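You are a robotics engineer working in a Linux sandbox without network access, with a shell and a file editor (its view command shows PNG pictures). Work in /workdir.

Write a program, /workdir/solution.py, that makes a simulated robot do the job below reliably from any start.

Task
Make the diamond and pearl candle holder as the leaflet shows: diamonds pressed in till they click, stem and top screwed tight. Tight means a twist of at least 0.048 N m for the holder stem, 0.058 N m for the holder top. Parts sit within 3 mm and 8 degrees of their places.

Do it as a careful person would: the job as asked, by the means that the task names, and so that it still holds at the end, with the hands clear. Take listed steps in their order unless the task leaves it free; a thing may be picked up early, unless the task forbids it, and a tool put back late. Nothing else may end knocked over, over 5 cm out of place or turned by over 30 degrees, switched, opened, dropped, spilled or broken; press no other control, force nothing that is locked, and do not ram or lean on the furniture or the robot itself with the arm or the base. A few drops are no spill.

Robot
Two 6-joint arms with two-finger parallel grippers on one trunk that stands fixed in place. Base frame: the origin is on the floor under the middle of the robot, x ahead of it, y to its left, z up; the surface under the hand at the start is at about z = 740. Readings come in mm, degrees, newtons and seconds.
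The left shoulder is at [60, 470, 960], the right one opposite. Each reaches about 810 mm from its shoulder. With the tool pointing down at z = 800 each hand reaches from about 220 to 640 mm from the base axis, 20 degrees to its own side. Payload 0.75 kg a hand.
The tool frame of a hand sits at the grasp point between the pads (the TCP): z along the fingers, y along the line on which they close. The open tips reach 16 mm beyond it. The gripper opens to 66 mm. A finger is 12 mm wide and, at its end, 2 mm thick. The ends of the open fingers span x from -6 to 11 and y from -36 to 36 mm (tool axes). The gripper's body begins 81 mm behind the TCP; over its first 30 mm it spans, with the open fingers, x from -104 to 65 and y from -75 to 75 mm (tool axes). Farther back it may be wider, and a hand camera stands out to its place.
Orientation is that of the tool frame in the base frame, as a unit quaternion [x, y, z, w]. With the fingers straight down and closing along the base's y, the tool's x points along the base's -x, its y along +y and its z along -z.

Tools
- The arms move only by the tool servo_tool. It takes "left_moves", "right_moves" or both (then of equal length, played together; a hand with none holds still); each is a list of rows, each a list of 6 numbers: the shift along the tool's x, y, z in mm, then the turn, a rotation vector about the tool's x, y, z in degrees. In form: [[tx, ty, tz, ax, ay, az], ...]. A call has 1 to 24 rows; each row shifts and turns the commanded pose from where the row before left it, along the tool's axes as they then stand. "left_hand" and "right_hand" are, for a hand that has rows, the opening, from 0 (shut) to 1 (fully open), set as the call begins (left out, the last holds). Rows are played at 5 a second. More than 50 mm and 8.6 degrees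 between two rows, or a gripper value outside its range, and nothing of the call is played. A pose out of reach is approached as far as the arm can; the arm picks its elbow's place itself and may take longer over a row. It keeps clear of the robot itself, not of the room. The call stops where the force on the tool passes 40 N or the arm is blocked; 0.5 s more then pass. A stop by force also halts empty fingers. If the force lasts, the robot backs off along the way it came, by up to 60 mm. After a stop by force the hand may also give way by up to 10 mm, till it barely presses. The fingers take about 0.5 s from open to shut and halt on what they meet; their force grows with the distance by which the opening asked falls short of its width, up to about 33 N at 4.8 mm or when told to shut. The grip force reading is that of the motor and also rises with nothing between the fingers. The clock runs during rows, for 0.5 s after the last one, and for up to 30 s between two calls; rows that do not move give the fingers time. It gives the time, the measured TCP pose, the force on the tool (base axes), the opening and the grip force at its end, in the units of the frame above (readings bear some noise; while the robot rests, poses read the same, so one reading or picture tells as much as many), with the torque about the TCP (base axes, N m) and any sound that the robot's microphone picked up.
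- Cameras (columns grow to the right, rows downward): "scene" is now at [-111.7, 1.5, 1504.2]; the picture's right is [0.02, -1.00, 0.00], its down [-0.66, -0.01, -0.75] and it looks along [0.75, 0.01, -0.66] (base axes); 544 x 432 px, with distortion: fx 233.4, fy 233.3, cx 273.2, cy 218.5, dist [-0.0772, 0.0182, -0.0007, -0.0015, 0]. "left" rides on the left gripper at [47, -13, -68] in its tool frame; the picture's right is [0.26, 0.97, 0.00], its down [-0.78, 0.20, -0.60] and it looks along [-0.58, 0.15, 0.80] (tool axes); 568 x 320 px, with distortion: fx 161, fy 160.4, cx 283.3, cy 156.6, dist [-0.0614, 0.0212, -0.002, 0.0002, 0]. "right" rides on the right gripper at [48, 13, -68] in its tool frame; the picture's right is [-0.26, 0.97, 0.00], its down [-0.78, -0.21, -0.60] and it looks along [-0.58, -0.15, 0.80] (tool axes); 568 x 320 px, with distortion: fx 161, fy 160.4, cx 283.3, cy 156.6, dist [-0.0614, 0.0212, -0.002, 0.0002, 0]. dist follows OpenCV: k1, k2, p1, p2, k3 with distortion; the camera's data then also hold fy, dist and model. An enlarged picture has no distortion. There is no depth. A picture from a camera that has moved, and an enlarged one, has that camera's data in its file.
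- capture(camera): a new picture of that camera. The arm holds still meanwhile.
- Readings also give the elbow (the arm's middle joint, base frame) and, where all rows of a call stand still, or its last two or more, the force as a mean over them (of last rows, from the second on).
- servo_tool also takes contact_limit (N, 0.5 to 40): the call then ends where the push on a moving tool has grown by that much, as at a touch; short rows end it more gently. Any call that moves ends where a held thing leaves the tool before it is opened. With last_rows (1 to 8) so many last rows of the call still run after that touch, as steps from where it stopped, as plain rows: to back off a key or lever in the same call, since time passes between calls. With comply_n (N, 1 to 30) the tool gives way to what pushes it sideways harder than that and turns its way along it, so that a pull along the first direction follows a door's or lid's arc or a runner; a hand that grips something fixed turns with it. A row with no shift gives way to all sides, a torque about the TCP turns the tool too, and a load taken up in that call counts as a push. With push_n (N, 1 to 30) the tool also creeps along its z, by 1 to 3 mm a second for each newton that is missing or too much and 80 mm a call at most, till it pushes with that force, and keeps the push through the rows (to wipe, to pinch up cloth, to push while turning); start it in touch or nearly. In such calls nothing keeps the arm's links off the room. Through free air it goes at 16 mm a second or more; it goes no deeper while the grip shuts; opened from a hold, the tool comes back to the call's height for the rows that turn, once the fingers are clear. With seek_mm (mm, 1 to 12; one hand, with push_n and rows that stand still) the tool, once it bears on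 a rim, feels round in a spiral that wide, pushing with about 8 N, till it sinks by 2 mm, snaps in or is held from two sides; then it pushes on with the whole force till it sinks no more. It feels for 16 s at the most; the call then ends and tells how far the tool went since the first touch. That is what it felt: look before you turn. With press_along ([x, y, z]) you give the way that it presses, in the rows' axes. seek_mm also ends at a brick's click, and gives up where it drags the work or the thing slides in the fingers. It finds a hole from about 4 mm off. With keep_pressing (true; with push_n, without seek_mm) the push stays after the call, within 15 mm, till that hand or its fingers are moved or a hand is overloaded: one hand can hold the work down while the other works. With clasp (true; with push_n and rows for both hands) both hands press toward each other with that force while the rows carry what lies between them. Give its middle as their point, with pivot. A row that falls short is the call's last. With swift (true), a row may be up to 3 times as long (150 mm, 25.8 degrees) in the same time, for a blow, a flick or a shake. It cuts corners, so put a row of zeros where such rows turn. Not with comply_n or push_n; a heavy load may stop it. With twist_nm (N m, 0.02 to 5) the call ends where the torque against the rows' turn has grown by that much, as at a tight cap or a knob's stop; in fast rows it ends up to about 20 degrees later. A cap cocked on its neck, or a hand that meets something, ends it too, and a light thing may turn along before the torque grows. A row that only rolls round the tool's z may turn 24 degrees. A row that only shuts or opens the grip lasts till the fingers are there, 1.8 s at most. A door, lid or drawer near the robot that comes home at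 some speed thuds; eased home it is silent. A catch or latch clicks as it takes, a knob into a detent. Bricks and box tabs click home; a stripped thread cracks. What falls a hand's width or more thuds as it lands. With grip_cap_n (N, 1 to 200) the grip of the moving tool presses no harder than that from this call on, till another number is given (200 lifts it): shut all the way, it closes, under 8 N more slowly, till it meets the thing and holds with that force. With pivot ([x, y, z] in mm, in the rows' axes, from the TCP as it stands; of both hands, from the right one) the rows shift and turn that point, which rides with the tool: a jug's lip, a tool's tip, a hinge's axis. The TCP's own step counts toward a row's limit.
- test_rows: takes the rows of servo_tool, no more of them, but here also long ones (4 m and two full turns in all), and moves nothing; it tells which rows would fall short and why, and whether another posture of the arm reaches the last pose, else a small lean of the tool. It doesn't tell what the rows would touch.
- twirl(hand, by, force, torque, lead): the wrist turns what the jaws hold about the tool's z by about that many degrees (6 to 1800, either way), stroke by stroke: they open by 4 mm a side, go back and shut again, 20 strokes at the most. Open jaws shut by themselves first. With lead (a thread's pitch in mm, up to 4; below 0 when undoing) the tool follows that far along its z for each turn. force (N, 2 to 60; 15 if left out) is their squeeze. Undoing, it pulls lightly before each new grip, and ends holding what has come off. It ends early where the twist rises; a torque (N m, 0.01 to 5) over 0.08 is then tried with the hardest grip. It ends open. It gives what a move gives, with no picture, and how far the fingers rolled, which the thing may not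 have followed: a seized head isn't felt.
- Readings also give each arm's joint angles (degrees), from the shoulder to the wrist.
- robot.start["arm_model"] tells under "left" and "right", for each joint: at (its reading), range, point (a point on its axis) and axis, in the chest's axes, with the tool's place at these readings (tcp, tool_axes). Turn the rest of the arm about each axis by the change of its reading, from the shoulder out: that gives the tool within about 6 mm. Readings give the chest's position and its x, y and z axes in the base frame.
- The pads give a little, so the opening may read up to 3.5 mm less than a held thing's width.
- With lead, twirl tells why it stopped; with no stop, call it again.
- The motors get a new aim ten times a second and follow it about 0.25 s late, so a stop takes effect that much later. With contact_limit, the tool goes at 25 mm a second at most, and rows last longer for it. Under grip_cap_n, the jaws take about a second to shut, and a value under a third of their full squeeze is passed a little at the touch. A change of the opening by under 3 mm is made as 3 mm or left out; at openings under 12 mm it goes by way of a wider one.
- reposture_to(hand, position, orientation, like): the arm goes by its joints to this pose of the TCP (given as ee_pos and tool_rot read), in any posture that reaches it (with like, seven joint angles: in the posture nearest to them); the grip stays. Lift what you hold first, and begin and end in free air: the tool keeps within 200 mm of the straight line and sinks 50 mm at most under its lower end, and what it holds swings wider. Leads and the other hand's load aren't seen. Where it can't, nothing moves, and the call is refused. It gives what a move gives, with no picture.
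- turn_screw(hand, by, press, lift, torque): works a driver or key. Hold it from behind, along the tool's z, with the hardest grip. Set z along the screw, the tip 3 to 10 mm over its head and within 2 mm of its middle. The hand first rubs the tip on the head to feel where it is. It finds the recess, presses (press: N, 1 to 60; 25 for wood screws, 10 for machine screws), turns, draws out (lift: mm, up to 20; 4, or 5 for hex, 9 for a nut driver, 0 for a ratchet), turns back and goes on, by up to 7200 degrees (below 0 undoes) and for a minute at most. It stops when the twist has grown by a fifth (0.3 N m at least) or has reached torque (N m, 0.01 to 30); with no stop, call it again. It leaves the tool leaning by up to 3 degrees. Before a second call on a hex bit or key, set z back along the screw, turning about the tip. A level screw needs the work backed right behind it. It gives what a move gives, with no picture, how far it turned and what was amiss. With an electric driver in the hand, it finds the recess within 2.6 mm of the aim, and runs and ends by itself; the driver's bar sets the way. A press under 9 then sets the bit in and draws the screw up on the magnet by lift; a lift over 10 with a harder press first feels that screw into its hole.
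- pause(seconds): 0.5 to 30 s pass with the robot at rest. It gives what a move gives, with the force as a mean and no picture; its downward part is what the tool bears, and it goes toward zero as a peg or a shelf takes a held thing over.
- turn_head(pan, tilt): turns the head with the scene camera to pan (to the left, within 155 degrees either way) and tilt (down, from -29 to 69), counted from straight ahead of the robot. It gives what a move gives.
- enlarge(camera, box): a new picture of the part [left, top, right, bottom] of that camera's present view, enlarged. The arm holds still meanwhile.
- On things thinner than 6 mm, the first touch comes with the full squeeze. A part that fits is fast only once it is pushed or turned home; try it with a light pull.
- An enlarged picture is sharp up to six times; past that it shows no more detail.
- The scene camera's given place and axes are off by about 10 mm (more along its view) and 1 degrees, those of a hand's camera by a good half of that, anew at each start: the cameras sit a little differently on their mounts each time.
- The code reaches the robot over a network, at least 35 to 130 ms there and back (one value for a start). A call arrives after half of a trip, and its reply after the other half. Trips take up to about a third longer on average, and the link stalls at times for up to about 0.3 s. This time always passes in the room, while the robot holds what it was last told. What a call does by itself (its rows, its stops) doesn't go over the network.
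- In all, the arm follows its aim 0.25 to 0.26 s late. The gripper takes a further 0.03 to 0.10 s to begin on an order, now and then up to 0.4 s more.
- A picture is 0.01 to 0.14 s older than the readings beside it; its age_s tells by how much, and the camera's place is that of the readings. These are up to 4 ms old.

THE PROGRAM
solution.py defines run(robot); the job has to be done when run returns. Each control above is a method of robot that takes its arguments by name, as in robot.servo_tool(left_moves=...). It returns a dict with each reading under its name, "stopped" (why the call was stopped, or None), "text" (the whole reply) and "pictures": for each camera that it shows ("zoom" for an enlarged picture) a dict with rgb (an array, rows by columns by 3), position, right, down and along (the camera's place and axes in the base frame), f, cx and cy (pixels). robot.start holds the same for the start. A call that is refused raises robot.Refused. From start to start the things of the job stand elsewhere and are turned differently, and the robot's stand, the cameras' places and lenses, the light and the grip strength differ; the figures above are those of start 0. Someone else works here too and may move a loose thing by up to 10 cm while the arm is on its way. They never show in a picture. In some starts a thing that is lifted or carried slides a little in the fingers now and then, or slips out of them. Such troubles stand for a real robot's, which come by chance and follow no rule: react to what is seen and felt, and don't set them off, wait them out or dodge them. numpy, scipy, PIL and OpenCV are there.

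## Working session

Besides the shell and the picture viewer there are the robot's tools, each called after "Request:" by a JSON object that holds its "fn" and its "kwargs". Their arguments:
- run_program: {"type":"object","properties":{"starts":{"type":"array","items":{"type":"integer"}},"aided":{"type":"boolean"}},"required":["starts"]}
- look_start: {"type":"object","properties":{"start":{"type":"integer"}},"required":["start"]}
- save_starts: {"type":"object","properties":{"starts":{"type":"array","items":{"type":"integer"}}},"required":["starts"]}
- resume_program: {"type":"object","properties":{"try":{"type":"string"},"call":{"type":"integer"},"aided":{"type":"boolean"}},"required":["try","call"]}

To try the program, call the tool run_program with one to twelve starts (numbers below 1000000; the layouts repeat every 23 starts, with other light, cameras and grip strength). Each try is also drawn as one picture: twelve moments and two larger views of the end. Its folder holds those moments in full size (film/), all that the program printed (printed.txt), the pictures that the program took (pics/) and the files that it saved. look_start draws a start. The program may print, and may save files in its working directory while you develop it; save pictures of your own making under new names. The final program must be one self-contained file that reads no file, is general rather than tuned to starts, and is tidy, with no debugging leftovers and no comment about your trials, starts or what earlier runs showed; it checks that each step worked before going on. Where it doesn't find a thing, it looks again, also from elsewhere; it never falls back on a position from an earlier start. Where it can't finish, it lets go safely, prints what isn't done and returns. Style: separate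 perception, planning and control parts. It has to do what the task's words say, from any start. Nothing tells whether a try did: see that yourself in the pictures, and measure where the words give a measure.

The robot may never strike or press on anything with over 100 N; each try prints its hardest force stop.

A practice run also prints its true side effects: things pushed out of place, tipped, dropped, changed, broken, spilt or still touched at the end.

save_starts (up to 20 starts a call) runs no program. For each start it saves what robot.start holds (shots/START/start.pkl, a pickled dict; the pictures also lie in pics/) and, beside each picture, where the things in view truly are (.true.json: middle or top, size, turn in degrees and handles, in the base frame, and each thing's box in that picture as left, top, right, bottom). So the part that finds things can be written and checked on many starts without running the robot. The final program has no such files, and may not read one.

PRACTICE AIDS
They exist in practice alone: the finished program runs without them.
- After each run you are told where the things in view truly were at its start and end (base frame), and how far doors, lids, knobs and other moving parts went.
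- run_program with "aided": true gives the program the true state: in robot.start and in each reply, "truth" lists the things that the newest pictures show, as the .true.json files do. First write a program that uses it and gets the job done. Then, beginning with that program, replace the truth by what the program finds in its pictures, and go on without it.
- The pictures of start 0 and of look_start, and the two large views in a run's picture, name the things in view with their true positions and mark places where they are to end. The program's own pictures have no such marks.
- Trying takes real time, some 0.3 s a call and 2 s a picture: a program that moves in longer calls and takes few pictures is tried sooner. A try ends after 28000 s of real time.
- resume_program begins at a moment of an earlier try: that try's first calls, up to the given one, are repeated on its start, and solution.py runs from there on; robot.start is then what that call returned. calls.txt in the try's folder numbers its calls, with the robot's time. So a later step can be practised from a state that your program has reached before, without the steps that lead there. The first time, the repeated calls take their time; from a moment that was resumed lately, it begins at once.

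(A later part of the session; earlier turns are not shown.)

Request:
{"fn": "run_program", "kwargs": {"starts": [20,21,22,46,47,48,55,56]}}

```text
start 20: the program ran to its end; ended at 1734 s after 936 calls; force stops 0; side effects: none; picture: runs/045_start20/film.png
truly, at the start (base frame, mm): holder foot middle [471.0, 5.0, 749.0], turned 3.0 degrees; large white pearl middle [462.0, -138.0, 750.0], turned -46.0 degrees; large pink pearl middle [524.0, -388.0, 751.0], turned -93.0 degrees; large white pearl middle [545.0, -393.0, 750.0], turned -139.0 degrees; pearl band middle [430.0, -400.0, 747.0], turned 108.0 degrees; votive candle middle [482.0, -297.0, 779.0], turned 63.0 degrees; large diamond middle [432.0, 258.0, 750.0], turned 3.0 degrees; large diamond middle [389.0, 192.0, 750.0], turned -56.0 degrees; large diamond middle [465.0, 118.0, 761.0], turned -90.0 degrees; large diamond middle [454.0, 306.0, 750.0], turned 72.0 degrees; large diamond middle [618.0, 117.0, 749.0], turned -44.0 degrees; large diamond middle [570.0, 5.0, 750.0], turned 134.0 degrees; holder stem middle [575.0, 170.0, 793.0], turned -90.0 degrees; holder top middle [563.0, -164.0, 776.0], turned -114.0 degrees; diamond stand middle [520.0, 170.0, 747.0], turned -90.0 degrees; pearl stand middle [535.0, -250.0, 750.0], turned -90.0 degrees
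truly, at the end (base frame, mm): holder foot middle [338.0, 2.0, 749.0], turned -14.0 degrees; large white pearl middle [338.0, 1.0, 778.0], turned -42.0 degrees; large pink pearl middle [338.0, 1.0, 799.0], turned -163.0 degrees; large white pearl middle [338.0, 2.0, 820.0], turned -136.0 degrees; pearl band middle [338.0, 1.0, 857.0], turned -160.0 degrees; votive candle middle [339.0, 3.0, 878.0], turned 42.0 degrees; large diamond middle [369.0, -6.0, 763.0], turned 74.0 degrees; large diamond middle [347.0, -28.0, 763.0], turned -5.0 degrees; large diamond middle [360.0, 24.0, 763.0], turned -149.0 degrees; large diamond middle [317.0, -21.0, 763.0], turned -159.0 degrees; large diamond middle [330.0, 32.0, 763.0], turned -98.0 degrees; large diamond middle [308.0, 9.0, 763.0], turned 45.0 degrees; holder stem middle [338.0, 2.0, 794.0], turned -164.0 degrees; holder top middle [339.0, 2.0, 854.0], turned -57.0 degrees; pearl stand middle [534.0, -251.0, 750.0], turned -90.0 degrees
Trying again: the diamond is no longer where it was
Trying again: reaching for the diamond: something is in the way
Trying again: reaching for the diamond: something is in the way
The candle holder is made.

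start 21: the program ran to its end; ended at 1322 s after 722 calls; force stops 0; side effects: none; picture: runs/045_start21/film.png
truly, at the start (base frame, mm): holder foot middle [539.0, 56.0, 749.0], turned -81.0 degrees; large white pearl middle [505.0, -177.0, 762.0], turned -16.0 degrees; large pink pearl middle [592.0, -315.0, 750.0], turned -33.0 degrees; large white pearl middle [550.0, -296.0, 762.0], turned 3.0 degrees; pearl band middle [569.0, -215.0, 759.0], turned -90.0 degrees; votive candle middle [492.0, -346.0, 767.0], turned -105.0 degrees; large diamond middle [531.0, 343.0, 750.0], turned 74.0 degrees; large diamond middle [465.0, 220.0, 761.0], turned -90.0 degrees; large diamond middle [465.0, 168.0, 761.0], turned -90.0 degrees; large diamond middle [580.0, 349.0, 750.0], turned -101.0 degrees; large diamond middle [424.0, 132.0, 750.0], turned -86.0 degrees; large diamond middle [515.0, 168.0, 761.0], turned -90.0 degrees; holder stem middle [575.0, 220.0, 793.0], turned -90.0 degrees; holder top middle [518.0, -63.0, 764.0], turned 150.0 degrees; diamond stand middle [520.0, 220.0, 747.0], turned -90.0 degrees
truly, at the end (base frame, mm): holder foot middle [346.0, 2.0, 749.0], turned -75.0 degrees; large white pearl middle [346.0, 2.0, 778.0], turned -73.0 degrees; large pink pearl middle [346.0, 2.0, 799.0], turned -55.0 degrees; large white pearl middle [346.0, 2.0, 820.0], turned 46.0 degrees; pearl band middle [346.0, 2.0, 857.0], turned -59.0 degrees; votive candle middle [346.0, 3.0, 878.0], turned -108.0 degrees; large diamond middle [316.0, 10.0, 763.0], turned 53.0 degrees; large diamond middle [376.0, -5.0, 763.0], turned -111.0 degrees; large diamond middle [325.0, -20.0, 763.0], turned -140.0 degrees; large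 diamond middle [338.0, 32.0, 763.0], turned -148.0 degrees; large diamond middle [355.0, -27.0, 763.0], turned 75.0 degrees; large diamond middle [368.0, 24.0, 763.0], turned -160.0 degrees; holder stem middle [346.0, 2.0, 794.0], turned -122.0 degrees; holder top middle [346.0, 2.0, 854.0], turned -129.0 degrees; diamond stand middle [520.0, 220.0, 747.0], turned -90.0 degrees; pearl stand middle [521.0, -201.0, 750.0], turned -89.0 degrees
The candle holder is made.

start 22: the program ran to its end; ended at 1545 s after 853 calls; force stops 0; side effects: none; picture: runs/045_start22/film.png
truly, at the start (base frame, mm): holder foot middle [468.0, 3.0, 749.0], turned -146.0 degrees; large white pearl middle [411.0, -59.0, 752.0], turned 177.0 degrees; large pink pearl middle [603.0, -316.0, 750.0], turned 131.0 degrees; large white pearl middle [485.0, -345.0, 750.0], turned -163.0 degrees; pearl band middle [430.0, -193.0, 757.0], turned 36.0 degrees; votive candle middle [511.0, -205.0, 779.0], turned 111.0 degrees; large diamond middle [528.0, 387.0, 750.0], turned -177.0 degrees; large diamond middle [617.0, 299.0, 749.0], turned 31.0 degrees; large diamond middle [411.0, 227.0, 753.0], turned -150.0 degrees; large diamond middle [443.0, 371.0, 750.0], turned -170.0 degrees; large diamond middle [515.0, 220.0, 761.0], turned -90.0 degrees; large diamond middle [584.0, 26.0, 750.0], turned -130.0 degrees; holder stem middle [575.0, 220.0, 793.0], turned -90.0 degrees; holder top middle [591.0, -60.0, 764.0], turned -88.0 degrees; pearl stand middle [535.0, -200.0, 750.0], turned -90.0 degrees; diamond stand middle [520.0, 220.0, 747.0], turned -90.0 degrees
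truly, at the end (base frame, mm): holder foot middle [345.0, 1.0, 749.0], turned -153.0 degrees; large white pearl middle [345.0, 0.0, 778.0], turned -74.0 degrees; large pink pearl middle [345.0, 0.0, 799.0], turned 150.0 degrees; large white pearl middle [345.0, 0.0, 820.0], turned 168.0 degrees; pearl band middle [344.0, 1.0, 857.0], turned -115.0 degrees; votive candle middle [344.0, 0.0, 878.0], turned 91.0 degrees; large diamond middle [317.0, -14.0, 763.0], turned 96.0 degrees; large diamond middle [346.0, 32.0, 763.0], turned 9.0 degrees; large diamond middle [371.0, -16.0, 763.0], turned 33.0 degrees; large diamond middle [343.0, -30.0, 763.0], turned 179.0 degrees; large diamond middle [372.0, 15.0, 763.0], turned -137.0 degrees; large diamond middle [319.0, 17.0, 763.0], turned 61.0 degrees; holder stem middle [345.0, 1.0, 794.0], turned -131.0 degrees; holder top middle [345.0, 1.0, 854.0], turned -83.0 degrees; diamond stand middle [520.0, 220.0, 747.0], turned -90.0 degrees; pearl stand middle [535.0, -200.0, 750.0], turned -90.0 degrees
The candle holder is made.

start 46: the program ran to its end; ended at 1421 s after 776 calls; force stops 0; side effects: none; picture: runs/045_start46/film.png
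truly, at the start (base frame, mm): holder foot middle [524.0, -93.0, 749.0], turned 24.0 degrees; large white pearl middle [456.0, -255.0, 762.0], turned -80.0 degrees; large pink pearl middle [441.0, -326.0, 762.0], turned 176.0 degrees; large white pearl middle [522.0, -368.0, 762.0], turned -18.0 degrees; pearl band middle [602.0, -350.0, 759.0], turned -80.0 degrees; votive candle middle [540.0, -424.0, 767.0], turned 127.0 degrees; large diamond middle [506.0, 285.0, 750.0], turned -106.0 degrees; large diamond middle [474.0, 121.0, 761.0], turned -91.0 degrees; large diamond middle [344.0, 57.0, 750.0], turned -37.0 degrees; large diamond middle [486.0, 211.0, 753.0], turned 117.0 degrees; large diamond middle [423.0, 141.0, 750.0], turned -111.0 degrees; large diamond middle [523.0, 68.0, 761.0], turned -91.0 degrees; holder stem middle [584.0, 118.0, 793.0], turned -91.0 degrees; holder top middle [566.0, -268.0, 776.0], turned -34.0 degrees; diamond stand middle [529.0, 120.0, 747.0], turned -91.0 degrees; pearl stand middle [535.0, -303.0, 750.0], turned -80.0 degrees
truly, at the end (base frame, mm): holder foot middle [308.0, -22.0, 749.0], turned 45.0 degrees; large white pearl middle [308.0, -22.0, 778.0], turned -66.0 degrees; large pink pearl middle [308.0, -23.0, 799.0], turned -140.0 degrees; large white pearl middle [308.0, -22.0, 819.0], turned 36.0 degrees; pearl band middle [309.0, -23.0, 857.0], turned -14.0 degrees; votive candle middle [308.0, -22.0, 877.0], turned 175.0 degrees; large diamond middle [279.0, -14.0, 763.0], turned 57.0 degrees; large diamond middle [287.0, -44.0, 763.0], turned -102.0 degrees; large diamond middle [317.0, -52.0, 763.0], turned 68.0 degrees; large diamond middle [330.0, 0.0, 763.0], turned 13.0 degrees; large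 diamond middle [338.0, -30.0, 763.0], turned 74.0 degrees; large diamond middle [300.0, 8.0, 763.0], turned -58.0 degrees; holder stem middle [308.0, -22.0, 794.0], turned -161.0 degrees; holder top middle [308.0, -22.0, 854.0], turned -59.0 degrees; pearl stand middle [535.0, -303.0, 750.0], turned -80.0 degrees
The candle holder is made.

start 47: the program ran to its end; ended at 1374 s after 765 calls; force stops 0; side effects: none; picture: runs/045_start47/film.png
truly, at the start (base frame, mm): holder foot middle [555.0, -149.0, 749.0], turned 65.0 degrees; large white pearl middle [465.0, -290.0, 762.0], turned -90.0 degrees; large pink pearl middle [465.0, -350.0, 762.0], turned -90.0 degrees; large white pearl middle [557.0, -350.0, 762.0], turned 107.0 degrees; pearl band middle [582.0, -436.0, 759.0], turned 28.0 degrees; votive candle middle [462.0, -491.0, 767.0], turned 34.0 degrees; large diamond middle [508.0, 174.0, 750.0], turned 160.0 degrees; large diamond middle [409.0, -15.0, 750.0], turned 147.0 degrees; large diamond middle [465.0, 18.0, 761.0], turned -90.0 degrees; large diamond middle [556.0, 243.0, 750.0], turned 74.0 degrees; large diamond middle [515.0, 70.0, 761.0], turned -90.0 degrees; large diamond middle [531.0, -36.0, 749.0], turned -131.0 degrees; holder stem middle [575.0, 70.0, 793.0], turned -90.0 degrees; holder top middle [541.0, -286.0, 776.0], turned 99.0 degrees; pearl stand middle [535.0, -350.0, 750.0], turned -90.0 degrees; diamond stand middle [520.0, 70.0, 747.0], turned -90.0 degrees
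truly, at the end (base frame, mm): holder foot middle [323.0, -6.0, 749.0], turned 98.0 degrees; large white pearl middle [323.0, -6.0, 778.0], turned -48.0 degrees; large pink pearl middle [323.0, -7.0, 799.0], turned -18.0 degrees; large white pearl middle [323.0, -7.0, 820.0], turned -122.0 degrees; pearl band middle [322.0, -6.0, 857.0], turned -30.0 degrees; votive candle middle [322.0, -6.0, 877.0], turned 102.0 degrees; large diamond middle [298.0, -25.0, 763.0], turned -168.0 degrees; large diamond middle [347.0, 13.0, 763.0], turned -107.0 degrees; large diamond middle [327.0, -37.0, 763.0], turned -137.0 degrees; large diamond middle [294.0, 6.0, 763.0], turned 62.0 degrees; large diamond middle [352.0, -17.0, 763.0], turned -159.0 degrees; large diamond middle [318.0, 25.0, 763.0], turned -180.0 degrees; holder stem middle [323.0, -6.0, 794.0], turned -152.0 degrees; holder top middle [323.0, -6.0, 854.0], turned 5.0 degrees; pearl stand middle [534.0, -350.0, 750.0], turned -90.0 degrees
The candle holder is made.

start 48: the program ran to its end; ended at 1372 s after 787 calls; force stops 0; side effects: none; picture: runs/045_start48/film.png
truly, at the start (base frame, mm): holder foot middle [556.0, -10.0, 749.0], turned 133.0 degrees; large white pearl middle [495.0, -126.0, 751.0], turned 15.0 degrees; large pink pearl middle [600.0, -304.0, 762.0], turned 150.0 degrees; large white pearl middle [443.0, -329.0, 762.0], turned -2.0 degrees; pearl band middle [531.0, -312.0, 759.0], turned 88.0 degrees; votive candle middle [510.0, -379.0, 767.0], turned -112.0 degrees; large diamond middle [518.0, 331.0, 750.0], turned 153.0 degrees; large diamond middle [465.0, 170.0, 761.0], turned -90.0 degrees; large diamond middle [465.0, 118.0, 761.0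], turned -90.0 degrees; large diamond middle [533.0, 278.0, 750.0], turned -50.0 degrees; large diamond middle [382.0, 137.0, 750.0], turned 90.0 degrees; large diamond middle [515.0, 118.0, 761.0], turned -90.0 degrees; holder stem middle [575.0, 170.0, 793.0], turned -90.0 degrees; holder top middle [593.0, -195.0, 776.0], turned -90.0 degrees; diamond stand middle [520.0, 170.0, 747.0], turned -90.0 degrees
truly, at the end (base frame, mm): holder foot middle [342.0, -5.0, 749.0], turned 141.0 degrees; large white pearl middle [341.0, -5.0, 820.0], turned -25.0 degrees; large pink pearl middle [342.0, -4.0, 799.0], turned -164.0 degrees; large white pearl middle [342.0, -4.0, 778.0], turned -20.0 degrees; pearl band middle [341.0, -5.0, 857.0], turned 89.0 degrees; votive candle middle [342.0, -6.0, 877.0], turned 160.0 degrees; large diamond middle [347.0, 26.0, 763.0], turned 82.0 degrees; large diamond middle [337.0, -36.0, 763.0], turned -126.0 degrees; large diamond middle [371.0, 6.0, 763.0], turned -112.0 degrees; large diamond middle [318.0, 15.0, 763.0], turned 43.0 degrees; large diamond middle [366.0, -25.0, 763.0], turned 72.0 degrees; large diamond middle [313.0, -16.0, 763.0], turned -90.0 degrees; holder stem middle [342.0, -5.0, 794.0], turned -133.0 degrees; holder top middle [342.0, -5.0, 854.0], turned -120.0 degrees; pearl stand middle [535.0, -250.0, 750.0], turned -90.0 degrees
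The candle holder is made.

start 55: the program ran to its end; ended at 1372 s after 778 calls; force stops 0; side effects: none; picture: runs/045_start55/film.png
truly, at the start (base frame, mm): holder foot middle [498.0, 15.0, 749.0], turned -37.0 degrees; large white pearl middle [515.0, -171.0, 762.0], turned -21.0 degrees; large pink pearl middle [556.0, -317.0, 750.0], turned 121.0 degrees; large white pearl middle [636.0, -324.0, 750.0], turned 148.0 degrees; pearl band middle [486.0, -239.0, 759.0], turned -37.0 degrees; votive candle middle [579.0, -250.0, 779.0], turned 14.0 degrees; large diamond middle [592.0, 359.0, 750.0], turned 15.0 degrees; large diamond middle [442.0, 143.0, 749.0], turned -92.0 degrees; large diamond middle [515.0, 168.0, 761.0], turned -90.0 degrees; large diamond middle [506.0, 367.0, 750.0], turned -178.0 degrees; large diamond middle [565.0, 220.0, 761.0], turned -90.0 degrees; large diamond middle [643.0, -41.0, 750.0], turned -110.0 degrees; holder stem middle [625.0, 220.0, 793.0], turned -90.0 degrees; holder top middle [634.0, 31.0, 764.0], turned 93.0 degrees; diamond stand middle [570.0, 220.0, 747.0], turned -90.0 degrees; pearl stand middle [585.0, -200.0, 750.0], turned -90.0 degrees
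truly, at the end (base frame, mm): holder foot middle [346.0, 2.0, 749.0], turned -45.0 degrees; large white pearl middle [346.0, 1.0, 778.0], turned 14.0 degrees; large pink pearl middle [346.0, 1.0, 799.0], turned 134.0 degrees; pearl band middle [347.0, 2.0, 857.0], turned -115.0 degrees; votive candle middle [348.0, 2.0, 878.0], turned 63.0 degrees; large diamond middle [354.0, 32.0, 763.0], turned 81.0 degrees; large diamond middle [368.0, -20.0, 763.0], turned -120.0 degrees; large diamond middle [376.0, 10.0, 763.0], turned -141.0 degrees; large diamond middle [338.0, -28.0, 763.0], turned 169.0 degrees; large diamond middle [316.0, -6.0, 763.0], turned -99.0 degrees; large diamond middle [324.0, 24.0, 763.0], turned -100.0 degrees; holder stem middle [346.0, 2.0, 794.0], turned -147.0 degrees; holder top middle [346.0, 2.0, 854.0], turned 34.0 degrees; diamond stand middle [570.0, 220.0, 747.0], turned -90.0 degrees
The candle holder is made.

start 56: the program ran to its end; ended at 1450 s after 805 calls; force stops 0; side effects: none; picture: runs/045_start56/film.png
truly, at the start (base frame, mm): holder foot middle [462.0, 63.0, 749.0], turned 98.0 degrees; large white pearl middle [500.0, -108.0, 762.0], turned 15.0 degrees; large pink pearl middle [482.0, -305.0, 750.0], turned -65.0 degrees; large white pearl middle [534.0, -307.0, 750.0], turned -13.0 degrees; pearl band middle [427.0, -160.0, 758.0], turned -29.0 degrees; votive candle middle [594.0, -232.0, 779.0], turned 118.0 degrees; large diamond middle [514.0, 414.0, 750.0], turned 104.0 degrees; large diamond middle [412.0, 186.0, 750.0], turned -42.0 degrees; large diamond middle [657.0, 241.0, 750.0], turned -65.0 degrees; large diamond middle [612.0, 380.0, 750.0], turned -24.0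 degrees; large diamond middle [425.0, 353.0, 749.0], turned 123.0 degrees; large diamond middle [565.0, 143.0, 750.0], turned -9.0 degrees; holder stem middle [575.0, 270.0, 793.0], turned -90.0 degrees; holder top middle [573.0, -36.0, 764.0], turned -15.0 degrees; diamond stand middle [520.0, 270.0, 747.0], turned -90.0 degrees; pearl stand middle [531.0, -154.0, 750.0], turned -93.0 degrees
truly, at the end (base frame, mm): holder foot middle [345.0, -7.0, 749.0], turned 74.0 degrees; large white pearl middle [345.0, -7.0, 778.0], turned 51.0 degrees; large pink pearl middle [345.0, -7.0, 799.0], turned 100.0 degrees; large white pearl middle [344.0, -7.0, 820.0], turned -117.0 degrees; pearl band middle [345.0, -7.0, 857.0], turned 13.0 degrees; votive candle middle [345.0, -7.0, 878.0], turned 153.0 degrees; large diamond middle [375.0, 1.0, 763.0], turned 63.0 degrees; large diamond middle [366.0, -29.0, 763.0], turned 76.0 degrees; large diamond middle [323.0, 16.0, 763.0], turned 36.0 degrees; large diamond middle [353.0, 23.0, 763.0], turned 90.0 degrees; large diamond middle [336.0, -36.0, 763.0], turned -152.0 degrees; large diamond middle [315.0, -14.0, 763.0], turned 175.0 degrees; holder stem middle [345.0, -7.0, 794.0], turned -2.0 degrees; holder top middle [345.0, -7.0, 854.0], turned 62.0 degrees; diamond stand middle [520.0, 270.0, 747.0], turned -90.0 degrees
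The candle holder is made.
```

View /workdir/runs/045_start55/film.png

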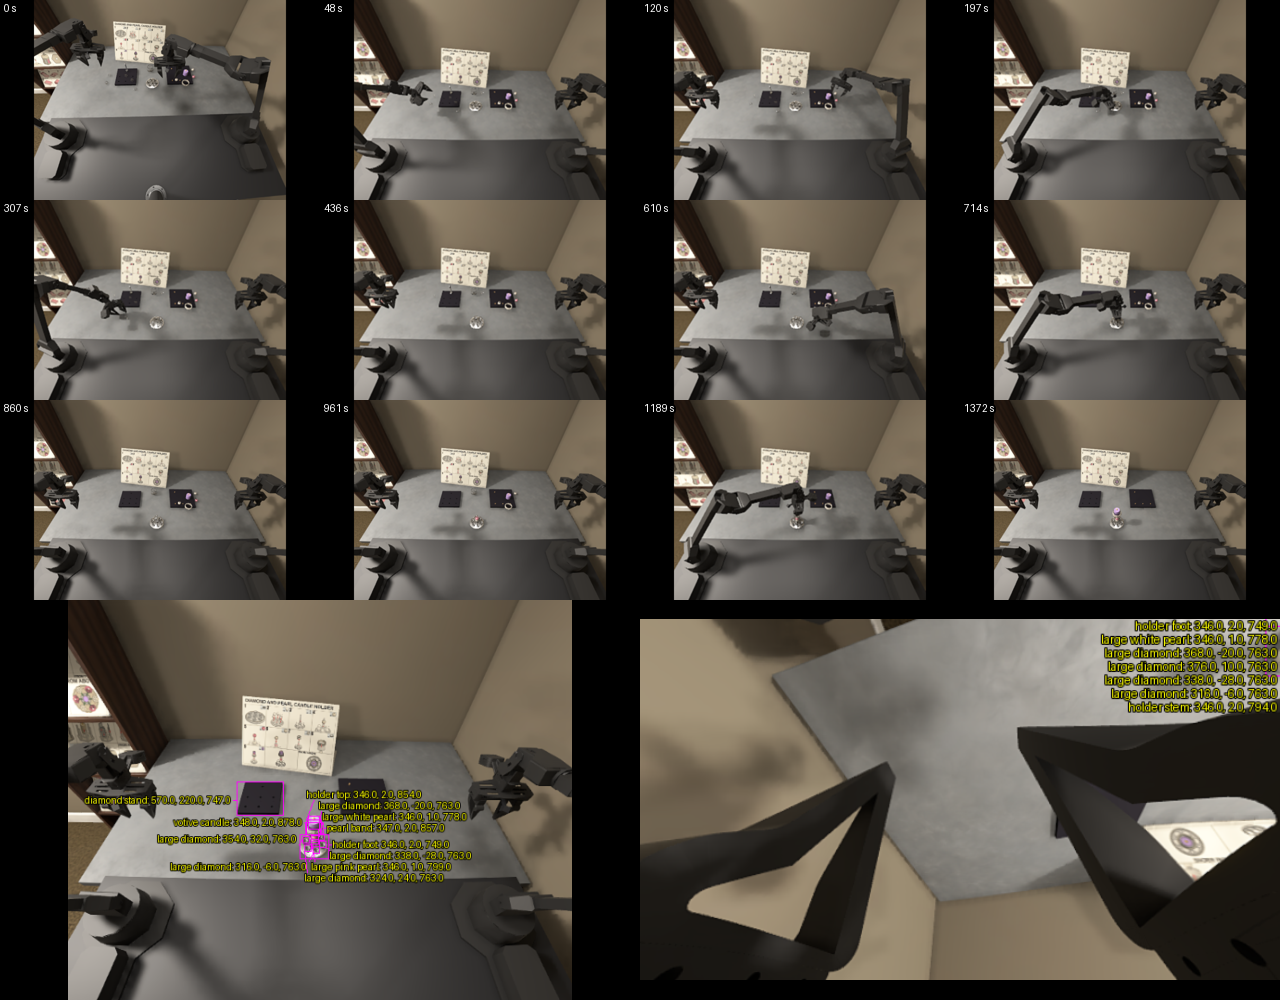

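View /workdir/runs/045_start20/film.png

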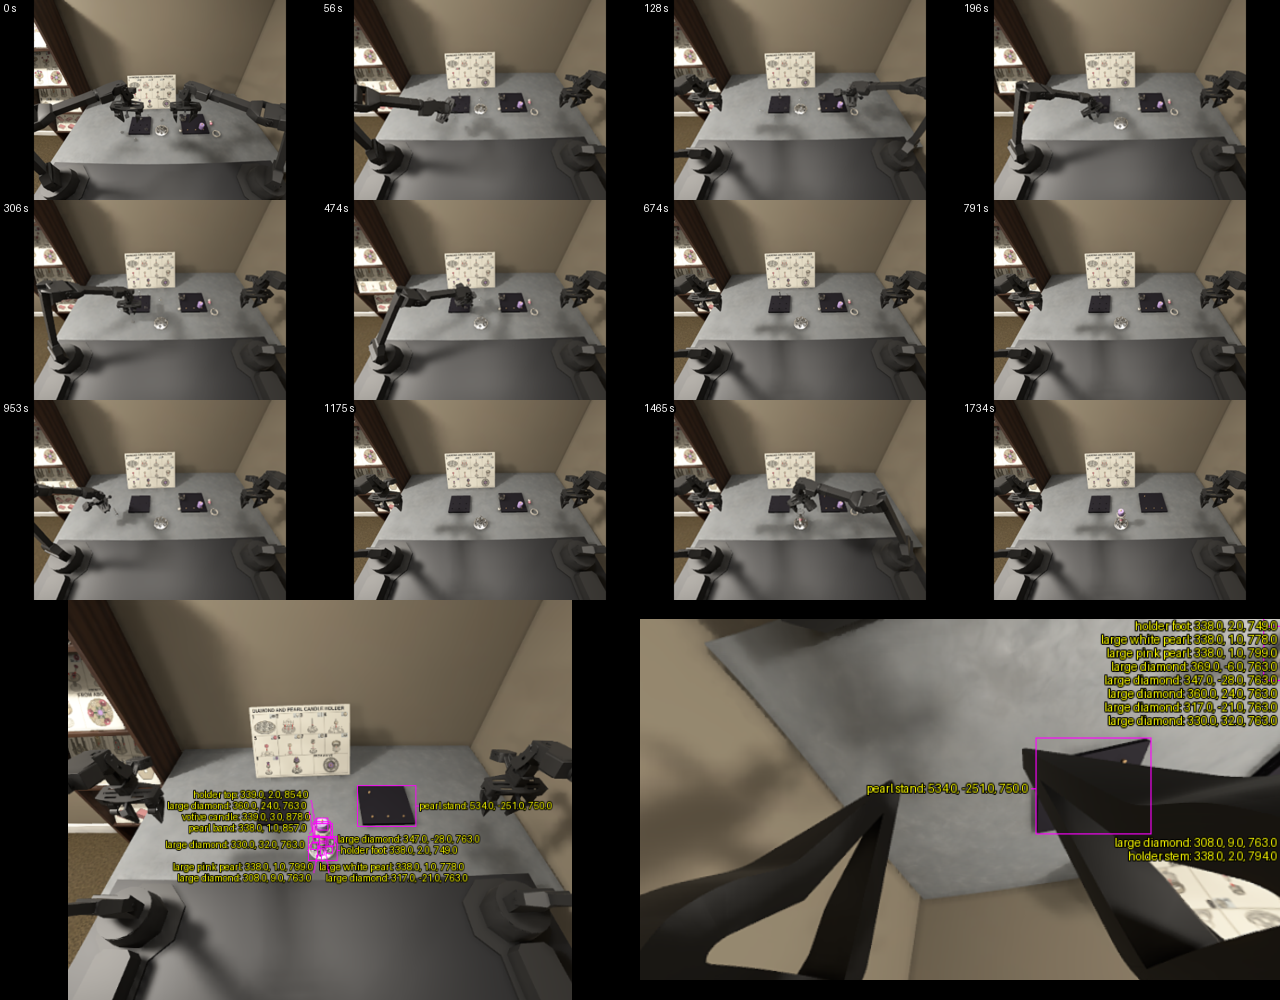

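```bash
cd /workdir; ls runs/045_start55; ls runs/045_start55/pics | grep -v json | tail -16; cat runs/045_start55/printed.txt; tail -5 runs/045_start55/calls.txt
```

```text
calls.txt
film
film.png
pics
printed.txt
solution.py
794_scene.png
795_zoom.png
796_zoom.png
797_zoom.png
798_zoom.png
799_zoom.png
800_zoom.png
801_zoom.png
802_zoom.png
804_zoom.png
806_zoom.png
808_zoom.png
814_zoom.png
816_zoom.png
831_zoom.png
832_zoom.png
The candle holder is made.
774 1363.8 s servo_tool
775 1363.8 s enlarge
776 1366.1 s enlarge
777 1367.3 s reposture_to
778 1371.8 s servo_tool
```

```bash
cd /workdir; cat > dev/t59.py <<'E'
# contact sheet of the last holder close-ups of some runs
import sys,glob,cv2,numpy as np
rows=[]
for d in sys.argv[2:]:
    fs=sorted(glob.glob(f'runs/{d}/pics/*_zoom.png'),key=lambda f:int(f.split('/')[-1].split('_')[0]))
    im=cv2.imread(fs[-2]); im=cv2.resize(im,(640,360)); cv2.putText(im,d,(5,20),0,.6,(0,255,255),2); rows.append(im)
while len(rows)%2: rows.append(rows[0]*0)
cv2.imwrite(sys.argv[1],np.vstack([np.hstack(rows[i:i+2]) for i in range(0,len(rows),2)]))
E
python3 dev/t59.py /tmp/s.png 045_start55 045_start20 045_start21 045_start22
```

```text
(no output)
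```

View /tmp/s.png

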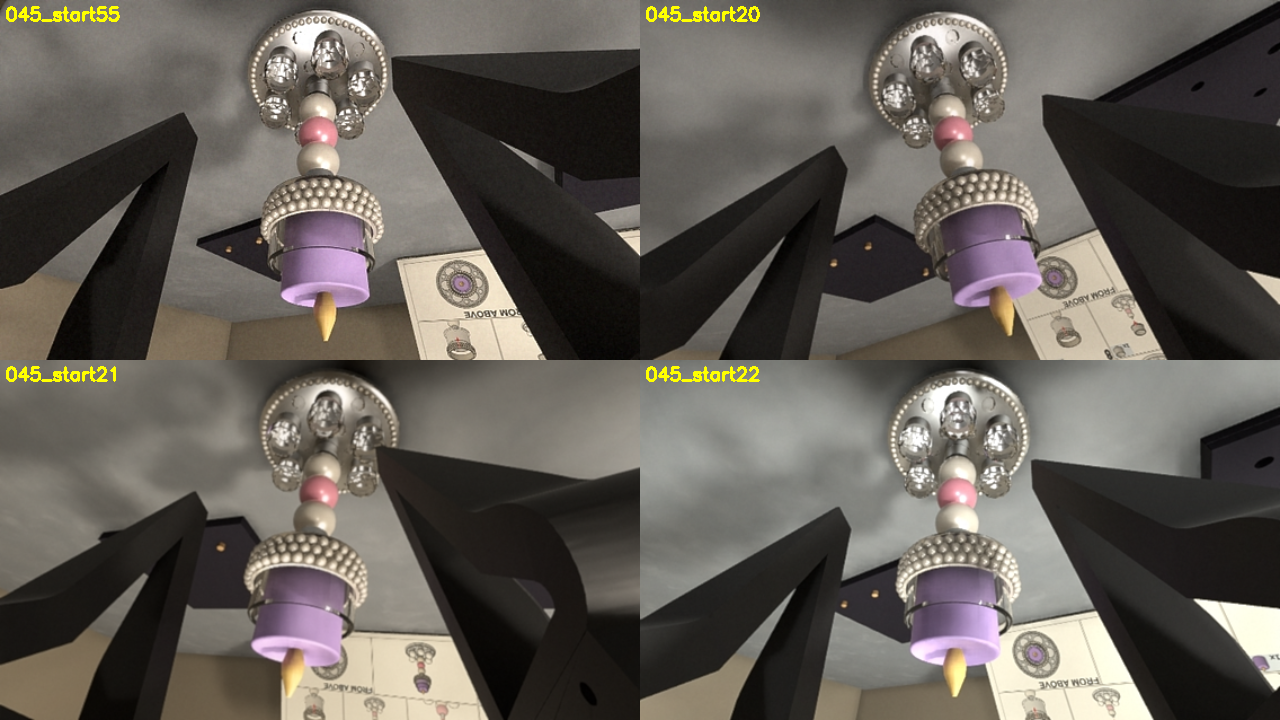

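Request:
{"fn": "run_program", "kwargs": {"starts": [49,59,61,63,64,65,73,75]}}

```text
start 49: the program ran to its end; ended at 2404 s after 1184 calls; force stops 0; side effects: none; picture: runs/046_start49/film.png
truly, at the start (base frame, mm): holder foot middle [469.0, -4.0, 749.0], turned -172.0 degrees; large white pearl middle [493.0, -123.0, 762.0], turned -108.0 degrees; large pink pearl middle [587.0, -206.0, 762.0], turned -138.0 degrees; large white pearl middle [483.0, -356.0, 750.0], turned 44.0 degrees; pearl band middle [584.0, -313.0, 755.0], turned 134.0 degrees; votive candle middle [506.0, -267.0, 779.0], turned 104.0 degrees; large diamond middle [599.0, 356.0, 749.0], turned -87.0 degrees; large diamond middle [465.0, 220.0, 761.0], turned -90.0 degrees; large diamond middle [465.0, 168.0, 761.0], turned -90.0 degrees; large diamond middle [457.0, 335.0, 749.0], turned 53.0 degrees; large diamond middle [626.0, 168.0, 753.0], turned -34.0 degrees; large diamond middle [515.0, 168.0, 761.0], turned -90.0 degrees; holder stem middle [575.0, 220.0, 793.0], turned -90.0 degrees; holder top middle [520.0, 107.0, 764.0], turned -113.0 degrees; diamond stand middle [520.0, 220.0, 747.0], turned -90.0 degrees; pearl stand middle [535.0, -203.0, 750.0], turned -85.0 degrees
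truly, at the end (base frame, mm): holder foot middle [344.0, -1.0, 749.0], turned -161.0 degrees; large white pearl middle [493.0, -123.0, 762.0], turned -108.0 degrees; large pink pearl middle [587.0, -206.0, 762.0], turned -138.0 degrees; large white pearl middle [483.0, -356.0, 750.0], turned 44.0 degrees; pearl band middle [584.0, -313.0, 755.0], turned 134.0 degrees; votive candle middle [506.0, -267.0, 779.0], turned 104.0 degrees; large diamond middle [350.0, 29.0, 763.0], turned -118.0 degrees; large diamond middle [338.0, -32.0, 763.0], turned -107.0 degrees; large diamond middle [373.0, 8.0, 763.0], turned 145.0 degrees; large diamond middle [367.0, -22.0, 763.0], turned 27.0 degrees; large diamond middle [321.0, 19.0, 763.0], turned -68.0 degrees; large diamond middle [315.0, -11.0, 763.0], turned -54.0 degrees; holder stem middle [568.0, 219.0, 793.0], turned -91.0 degrees; holder top middle [520.0, 107.0, 764.0], turned -113.0 degrees; diamond stand middle [520.0, 220.0, 747.0], turned -90.0 degrees; pearl stand middle [535.0, -203.0, 750.0], turned -85.0 degrees
Trying again: no holder stem is to be had
Trying again: no holder stem is to be had
Trying again: the holder stem is not in its place
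Trying again: no holder stem is to be had
Trying again: no holder stem is to be had
Trying again: no holder stem is to be had
Trying again: no holder stem is to be had
Trying again: the holder stem is not in its place
Trying again: no holder stem is to be had
Trying again: no holder stem is to be had
Trying again: no holder stem is to be had
Trying again: no holder stem is to be had
Trying again: the holder stem is not in its place
Trying again: the holder stem is no longer where it was
Not done: holder stem, white pearl, pink pearl, white pearl, holder top, pearl band, candle

start 59: the program ran to its end; ended at 1543 s after 851 calls; force stops 0; side effects: none; picture: runs/046_start59/film.png
truly, at the start (base frame, mm): holder foot middle [460.0, -12.0, 749.0], turned 84.0 degrees; large white pearl middle [516.0, -180.0, 762.0], turned 163.0 degrees; large pink pearl middle [606.0, -201.0, 762.0], turned 18.0 degrees; large white pearl middle [469.0, -316.0, 751.0], turned -171.0 degrees; pearl band middle [604.0, -303.0, 758.0], turned 58.0 degrees; votive candle middle [521.0, -331.0, 767.0], turned 78.0 degrees; large diamond middle [521.0, 358.0, 750.0], turned 30.0 degrees; large diamond middle [409.0, 133.0, 750.0], turned 18.0 degrees; large diamond middle [392.0, 181.0, 749.0], turned 100.0 degrees; large diamond middle [588.0, 359.0, 750.0], turned -79.0 degrees; large diamond middle [316.0, 178.0, 750.0], turned 155.0 degrees; large diamond middle [590.0, -55.0, 750.0], turned -41.0 degrees; holder stem middle [575.0, 220.0, 793.0], turned -90.0 degrees; holder top middle [523.0, -118.0, 776.0], turned -166.0 degrees; diamond stand middle [520.0, 220.0, 747.0], turned -90.0 degrees; pearl stand middle [535.0, -200.0, 750.0], turned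 -90.0 degrees
truly, at the end (base frame, mm): holder foot middle [339.0, -16.0, 749.0], turned 77.0 degrees; large white pearl middle [339.0, -16.0, 820.0], turned -161.0 degrees; large pink pearl middle [339.0, -16.0, 799.0], turned 99.0 degrees; large white pearl middle [339.0, -15.0, 778.0], turned -156.0 degrees; pearl band middle [340.0, -16.0, 857.0], turned 89.0 degrees; votive candle middle [340.0, -17.0, 878.0], turned 103.0 degrees; large diamond middle [309.0, -25.0, 763.0], turned 178.0 degrees; large diamond middle [368.0, -6.0, 763.0], turned 108.0 degrees; large diamond middle [332.0, -46.0, 763.0], turned -24.0 degrees; large diamond middle [316.0, 5.0, 763.0], turned 53.0 degrees; large diamond middle [362.0, -37.0, 763.0], turned 68.0 degrees; large diamond middle [346.0, 15.0, 763.0], turned -49.0 degrees; holder stem middle [339.0, -16.0, 794.0], turned -132.0 degrees; holder top middle [339.0, -16.0, 854.0], turned -92.0 degrees; diamond stand middle [520.0, 220.0, 747.0], turned -90.0 degrees; pearl stand middle [535.0, -200.0, 750.0], turned -90.0 degrees
The candle holder is made.

start 61: the program ran to its end; ended at 1479 s after 826 calls; force stops 0; side effects: none; picture: runs/046_start61/film.png
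truly, at the start (base frame, mm): holder foot middle [524.0, -23.0, 749.0], turned -93.0 degrees; large white pearl middle [454.0, -201.0, 762.0], turned -151.0 degrees; large pink pearl middle [465.0, -250.0, 762.0], turned -90.0 degrees; large white pearl middle [455.0, -363.0, 750.0], turned -174.0 degrees; pearl band middle [523.0, -334.0, 759.0], turned 167.0 degrees; votive candle middle [604.0, -381.0, 767.0], turned -134.0 degrees; large diamond middle [432.0, 309.0, 750.0], turned -34.0 degrees; large diamond middle [465.0, 170.0, 761.0], turned -90.0 degrees; large diamond middle [460.0, 27.0, 750.0], turned 91.0 degrees; large diamond middle [509.0, 266.0, 754.0], turned 100.0 degrees; large diamond middle [515.0, 170.0, 761.0], turned -90.0 degrees; large diamond middle [575.0, 64.0, 750.0], turned 170.0 degrees; holder stem middle [575.0, 170.0, 793.0], turned -90.0 degrees; holder top middle [559.0, -134.0, 764.0], turned -30.0 degrees; diamond stand middle [520.0, 170.0, 747.0], turned -90.0 degrees; pearl stand middle [535.0, -250.0, 750.0], turned -90.0 degrees
truly, at the end (base frame, mm): holder foot middle [349.0, -8.0, 749.0], turned -82.0 degrees; large white pearl middle [350.0, -9.0, 778.0], turned 126.0 degrees; large pink pearl middle [349.0, -8.0, 799.0], turned -109.0 degrees; large white pearl middle [349.0, -9.0, 820.0], turned 177.0 degrees; pearl band middle [350.0, -8.0, 857.0], turned -81.0 degrees; votive candle middle [349.0, -8.0, 878.0], turned -101.0 degrees; large diamond middle [325.0, -27.0, 763.0], turned -149.0 degrees; large diamond middle [378.0, -20.0, 763.0], turned -128.0 degrees; large diamond middle [354.0, -39.0, 763.0], turned 144.0 degrees; large diamond middle [374.0, 11.0, 763.0], turned 37.0 degrees; large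 diamond middle [321.0, 3.0, 763.0], turned -117.0 degrees; large diamond middle [345.0, 23.0, 763.0], turned -147.0 degrees; holder stem middle [349.0, -8.0, 794.0], turned -113.0 degrees; holder top middle [349.0, -8.0, 854.0], turned 35.0 degrees; pearl stand middle [535.0, -250.0, 750.0], turned -90.0 degrees; diamond stand middle [520.0, 170.0, 747.0], turned -90.0 degrees
Trying again: reaching for the holder stem: something is in the way
The candle holder is made.

start 63: the program ran to its end; ended at 1593 s after 841 calls; force stops 0; side effects: none; picture: runs/046_start63/film.png
truly, at the start (base frame, mm): holder foot middle [447.0, -23.0, 749.0], turned -99.0 degrees; large white pearl middle [599.0, -181.0, 762.0], turned -72.0 degrees; large pink pearl middle [457.0, -186.0, 762.0], turned -64.0 degrees; large white pearl middle [541.0, -193.0, 762.0], turned 92.0 degrees; pearl band middle [533.0, -270.0, 759.0], turned -24.0 degrees; votive candle middle [468.0, -355.0, 758.0], turned -3.0 degrees; large diamond middle [436.0, 327.0, 750.0], turned -2.0 degrees; large diamond middle [434.0, 222.0, 754.0], turned -164.0 degrees; large diamond middle [482.0, 156.0, 761.0], turned -85.0 degrees; large diamond middle [604.0, 340.0, 750.0], turned 143.0 degrees; large diamond middle [527.0, 212.0, 761.0], turned -85.0 degrees; large diamond middle [593.0, 56.0, 750.0], turned -156.0 degrees; holder stem middle [587.0, 217.0, 793.0], turned -85.0 degrees; holder top middle [586.0, -112.0, 776.0], turned 94.0 degrees; pearl stand middle [535.0, -200.0, 750.0], turned -90.0 degrees; diamond stand middle [532.0, 213.0, 747.0], turned -85.0 degrees
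truly, at the end (base frame, mm): holder foot middle [349.0, -6.0, 749.0], turned -95.0 degrees; large white pearl middle [348.0, -6.0, 820.0], turned -24.0 degrees; large pink pearl middle [348.0, -6.0, 799.0], turned -91.0 degrees; large white pearl middle [349.0, -6.0, 778.0], turned 166.0 degrees; pearl band middle [349.0, -6.0, 857.0], turned -79.0 degrees; votive candle middle [349.0, -7.0, 877.0], turned 130.0 degrees; large diamond middle [374.0, -24.0, 763.0], turned 85.0 degrees; large diamond middle [377.0, 7.0, 763.0], turned 83.0 degrees; large diamond middle [346.0, -37.0, 763.0], turned -68.0 degrees; large diamond middle [323.0, 11.0, 763.0], turned 42.0 degrees; large diamond middle [321.0, -20.0, 763.0], turned -93.0 degrees; large diamond middle [351.0, 24.0, 763.0], turned 135.0 degrees; holder stem middle [349.0, -6.0, 794.0], turned -115.0 degrees; holder top middle [349.0, -6.0, 854.0], turned 8.0 degrees; diamond stand middle [532.0, 212.0, 747.0], turned -85.0 degrees; pearl stand middle [535.0, -200.0, 750.0], turned -90.0 degrees
Trying again: reaching for the holder top: something is in the way
The candle holder is made.

start 64: the program ran to its end; ended at 1455 s after 801 calls; force stops 0; side effects: none; picture: runs/046_start64/film.png
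truly, at the start (base frame, mm): holder foot middle [468.0, 20.0, 749.0], turned -87.0 degrees; large white pearl middle [662.0, -199.0, 751.0], turned -58.0 degrees; large pink pearl middle [471.0, -191.0, 762.0], turned -92.0 degrees; large white pearl middle [521.0, -324.0, 751.0], turned -9.0 degrees; pearl band middle [449.0, -322.0, 747.0], turned -125.0 degrees; votive candle middle [523.0, -230.0, 779.0], turned -132.0 degrees; large diamond middle [441.0, 339.0, 749.0], turned -4.0 degrees; large diamond middle [465.0, 220.0, 761.0], turned -90.0 degrees; large diamond middle [465.0, 168.0, 761.0], turned -90.0 degrees; large diamond middle [451.0, 361.0, 750.0], turned -55.0 degrees; large diamond middle [624.0, 288.0, 749.0], turned 5.0 degrees; large diamond middle [575.0, 130.0, 750.0], turned -54.0 degrees; holder stem middle [575.0, 220.0, 793.0], turned -90.0 degrees; holder top middle [547.0, -145.0, 776.0], turned 180.0 degrees; pearl stand middle [541.0, -193.0, 750.0], turned -92.0 degrees; diamond stand middle [520.0, 220.0, 747.0], turned -90.0 degrees
truly, at the end (base frame, mm): holder foot middle [344.0, 3.0, 749.0], turned -99.0 degrees; large pink pearl middle [343.0, 2.0, 799.0], turned -112.0 degrees; large white pearl middle [343.0, 3.0, 778.0], turned 177.0 degrees; pearl band middle [344.0, 3.0, 857.0], turned -10.0 degrees; votive candle middle [344.0, 2.0, 878.0], turned -161.0 degrees; large diamond middle [368.0, -17.0, 763.0], turned -138.0 degrees; large diamond middle [315.0, -8.0, 763.0], turned -113.0 degrees; large diamond middle [373.0, 14.0, 763.0], turned -89.0 degrees; large diamond middle [339.0, -28.0, 763.0], turned 176.0 degrees; large diamond middle [320.0, 22.0, 763.0], turned -1.0 degrees; large diamond middle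 [349.0, 33.0, 763.0], turned 134.0 degrees; holder stem middle [344.0, 3.0, 794.0], turned -106.0 degrees; holder top middle [344.0, 3.0, 854.0], turned -145.0 degrees; diamond stand middle [519.0, 220.0, 747.0], turned -90.0 degrees; pearl stand middle [540.0, -194.0, 750.0], turned -92.0 degrees
The candle holder is made.

start 65: the program ran to its end; ended at 1632 s after 893 calls; force stops 0; side effects: none; picture: runs/046_start65/film.png
truly, at the start (base frame, mm): holder foot middle [472.0, -43.0, 749.0], turned -48.0 degrees; large white pearl middle [478.0, -167.0, 762.0], turned 174.0 degrees; large pink pearl middle [523.0, -326.0, 762.0], turned -154.0 degrees; large white pearl middle [460.0, -386.0, 750.0], turned 6.0 degrees; pearl band middle [451.0, -243.0, 759.0], turned 101.0 degrees; votive candle middle [552.0, -254.0, 779.0], turned -1.0 degrees; large diamond middle [580.0, 297.0, 750.0], turned 148.0 degrees; large diamond middle [427.0, 155.0, 754.0], turned -141.0 degrees; large diamond middle [593.0, 40.0, 750.0], turned 69.0 degrees; large diamond middle [439.0, 317.0, 750.0], turned -44.0 degrees; large diamond middle [515.0, 170.0, 761.0], turned -90.0 degrees; large diamond middle [574.0, -7.0, 750.0], turned -95.0 degrees; holder stem middle [575.0, 170.0, 793.0], turned -90.0 degrees; holder top middle [593.0, -195.0, 776.0], turned -90.0 degrees; pearl stand middle [535.0, -250.0, 750.0], turned -90.0 degrees; diamond stand middle [520.0, 170.0, 747.0], turned -90.0 degrees
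truly, at the end (base frame, mm): holder foot middle [342.0, -14.0, 749.0], turned -59.0 degrees; large white pearl middle [342.0, -14.0, 820.0], turned -155.0 degrees; large pink pearl middle [342.0, -14.0, 799.0], turned -116.0 degrees; large white pearl middle [342.0, -14.0, 778.0], turned 15.0 degrees; pearl band middle [343.0, -13.0, 857.0], turned 123.0 degrees; votive candle middle [342.0, -13.0, 878.0], turned 73.0 degrees; large diamond middle [311.0, -14.0, 763.0], turned 65.0 degrees; large diamond middle [358.0, -40.0, 763.0], turned 43.0 degrees; large diamond middle [326.0, 13.0, 763.0], turned 156.0 degrees; large diamond middle [373.0, -13.0, 763.0], turned 87.0 degrees; large diamond middle [327.0, -41.0, 763.0], turned -150.0 degrees; large diamond middle [357.0, 14.0, 763.0], turned -55.0 degrees; holder stem middle [342.0, -14.0, 794.0], turned -109.0 degrees; holder top middle [342.0, -13.0, 854.0], turned -36.0 degrees; pearl stand middle [535.0, -250.0, 750.0], turned -90.0 degrees
Trying again: the holder is no longer where it was
The candle holder is made.

start 73: the program ran to its end; ended at 1487 s after 815 calls; force stops 0; side effects: none; picture: runs/046_start73/film.png
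truly, at the start (base frame, mm): holder foot middle [574.0, -21.0, 749.0], turned -48.0 degrees; large white pearl middle [536.0, -212.0, 762.0], turned -114.0 degrees; large pink pearl middle [500.0, -381.0, 751.0], turned -54.0 degrees; large white pearl middle [565.0, -319.0, 762.0], turned 3.0 degrees; pearl band middle [639.0, -384.0, 747.0], turned 135.0 degrees; votive candle middle [598.0, -241.0, 779.0], turned -41.0 degrees; large diamond middle [588.0, 277.0, 750.0], turned 6.0 degrees; large diamond middle [515.0, 170.0, 761.0], turned -90.0 degrees; large diamond middle [515.0, 118.0, 761.0], turned -90.0 degrees; large diamond middle [559.0, 334.0, 750.0], turned 111.0 degrees; large diamond middle [475.0, 126.0, 754.0], turned -168.0 degrees; large diamond middle [639.0, 27.0, 750.0], turned 83.0 degrees; holder stem middle [625.0, 170.0, 793.0], turned -90.0 degrees; holder top middle [623.0, -164.0, 776.0], turned -59.0 degrees; diamond stand middle [570.0, 170.0, 747.0], turned -90.0 degrees; pearl stand middle [589.0, -254.0, 750.0], turned -91.0 degrees
truly, at the end (base frame, mm): holder foot middle [353.0, -9.0, 749.0], turned -45.0 degrees; large white pearl middle [353.0, -9.0, 778.0], turned -34.0 degrees; large pink pearl middle [352.0, -8.0, 799.0], turned -58.0 degrees; large white pearl middle [353.0, -8.0, 820.0], turned -101.0 degrees; pearl band middle [352.0, -9.0, 857.0], turned 171.0 degrees; votive candle middle [353.0, -7.0, 878.0], turned -22.0 degrees; large diamond middle [361.0, 21.0, 763.0], turned 170.0 degrees; large diamond middle [344.0, -39.0, 763.0], turned -141.0 degrees; large diamond middle [383.0, -1.0, 763.0], turned 169.0 degrees; large diamond middle [323.0, -16.0, 763.0], turned 77.0 degrees; large diamond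 middle [374.0, -31.0, 763.0], turned 78.0 degrees; large diamond middle [331.0, 13.0, 763.0], turned 80.0 degrees; holder stem middle [353.0, -9.0, 794.0], turned -137.0 degrees; holder top middle [353.0, -9.0, 854.0], turned 37.0 degrees; pearl stand middle [589.0, -254.0, 750.0], turned -91.0 degrees
The candle holder is made.

start 75: the program ran to its end; ended at 1632 s after 903 calls; force stops 0; side effects: none; picture: runs/046_start75/film.png
truly, at the start (base frame, mm): holder foot middle [465.0, -73.0, 749.0], turned 36.0 degrees; large white pearl middle [546.0, -278.0, 762.0], turned 90.0 degrees; large pink pearl middle [501.0, -348.0, 762.0], turned 177.0 degrees; large white pearl middle [463.0, -314.0, 762.0], turned 79.0 degrees; pearl band middle [448.0, -452.0, 747.0], turned 158.0 degrees; votive candle middle [523.0, -426.0, 767.0], turned 3.0 degrees; large diamond middle [467.0, 270.0, 750.0], turned -50.0 degrees; large diamond middle [486.0, 17.0, 753.0], turned -74.0 degrees; large diamond middle [609.0, 30.0, 750.0], turned 32.0 degrees; large diamond middle [515.0, 305.0, 750.0], turned 99.0 degrees; large diamond middle [515.0, 120.0, 761.0], turned -90.0 degrees; large diamond middle [590.0, -119.0, 750.0], turned -101.0 degrees; holder stem middle [575.0, 120.0, 793.0], turned -90.0 degrees; holder top middle [575.0, -222.0, 776.0], turned -179.0 degrees; diamond stand middle [520.0, 120.0, 747.0], turned -90.0 degrees; pearl stand middle [535.0, -300.0, 750.0], turned -90.0 degrees
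truly, at the end (base frame, mm): holder foot middle [343.0, -9.0, 749.0], turned 37.0 degrees; large pink pearl middle [342.0, -9.0, 799.0], turned -148.0 degrees; large white pearl middle [342.0, -9.0, 778.0], turned 137.0 degrees; pearl band middle [343.0, -9.0, 857.0], turned -116.0 degrees; votive candle middle [342.0, -8.0, 878.0], turned 112.0 degrees; large diamond middle [346.0, -39.0, 763.0], turned 92.0 degrees; large diamond middle [371.0, -21.0, 763.0], turned -101.0 degrees; large diamond middle [314.0, 4.0, 763.0], turned 40.0 degrees; large diamond middle [318.0, -27.0, 763.0], turned 171.0 degrees; large diamond middle [368.0, 10.0, 763.0], turned -116.0 degrees; large diamond middle [339.0, 22.0, 763.0], turned -176.0 degrees; holder stem middle [343.0, -9.0, 794.0], turned -113.0 degrees; holder top middle [343.0, -9.0, 854.0], turned -109.0 degrees; pearl stand middle [535.0, -300.0, 750.0], turned -90.0 degrees
Trying again: the holder stem does not go into its place
Trying again: reaching for the holder top: something is in the way
The candle holder is made.
```

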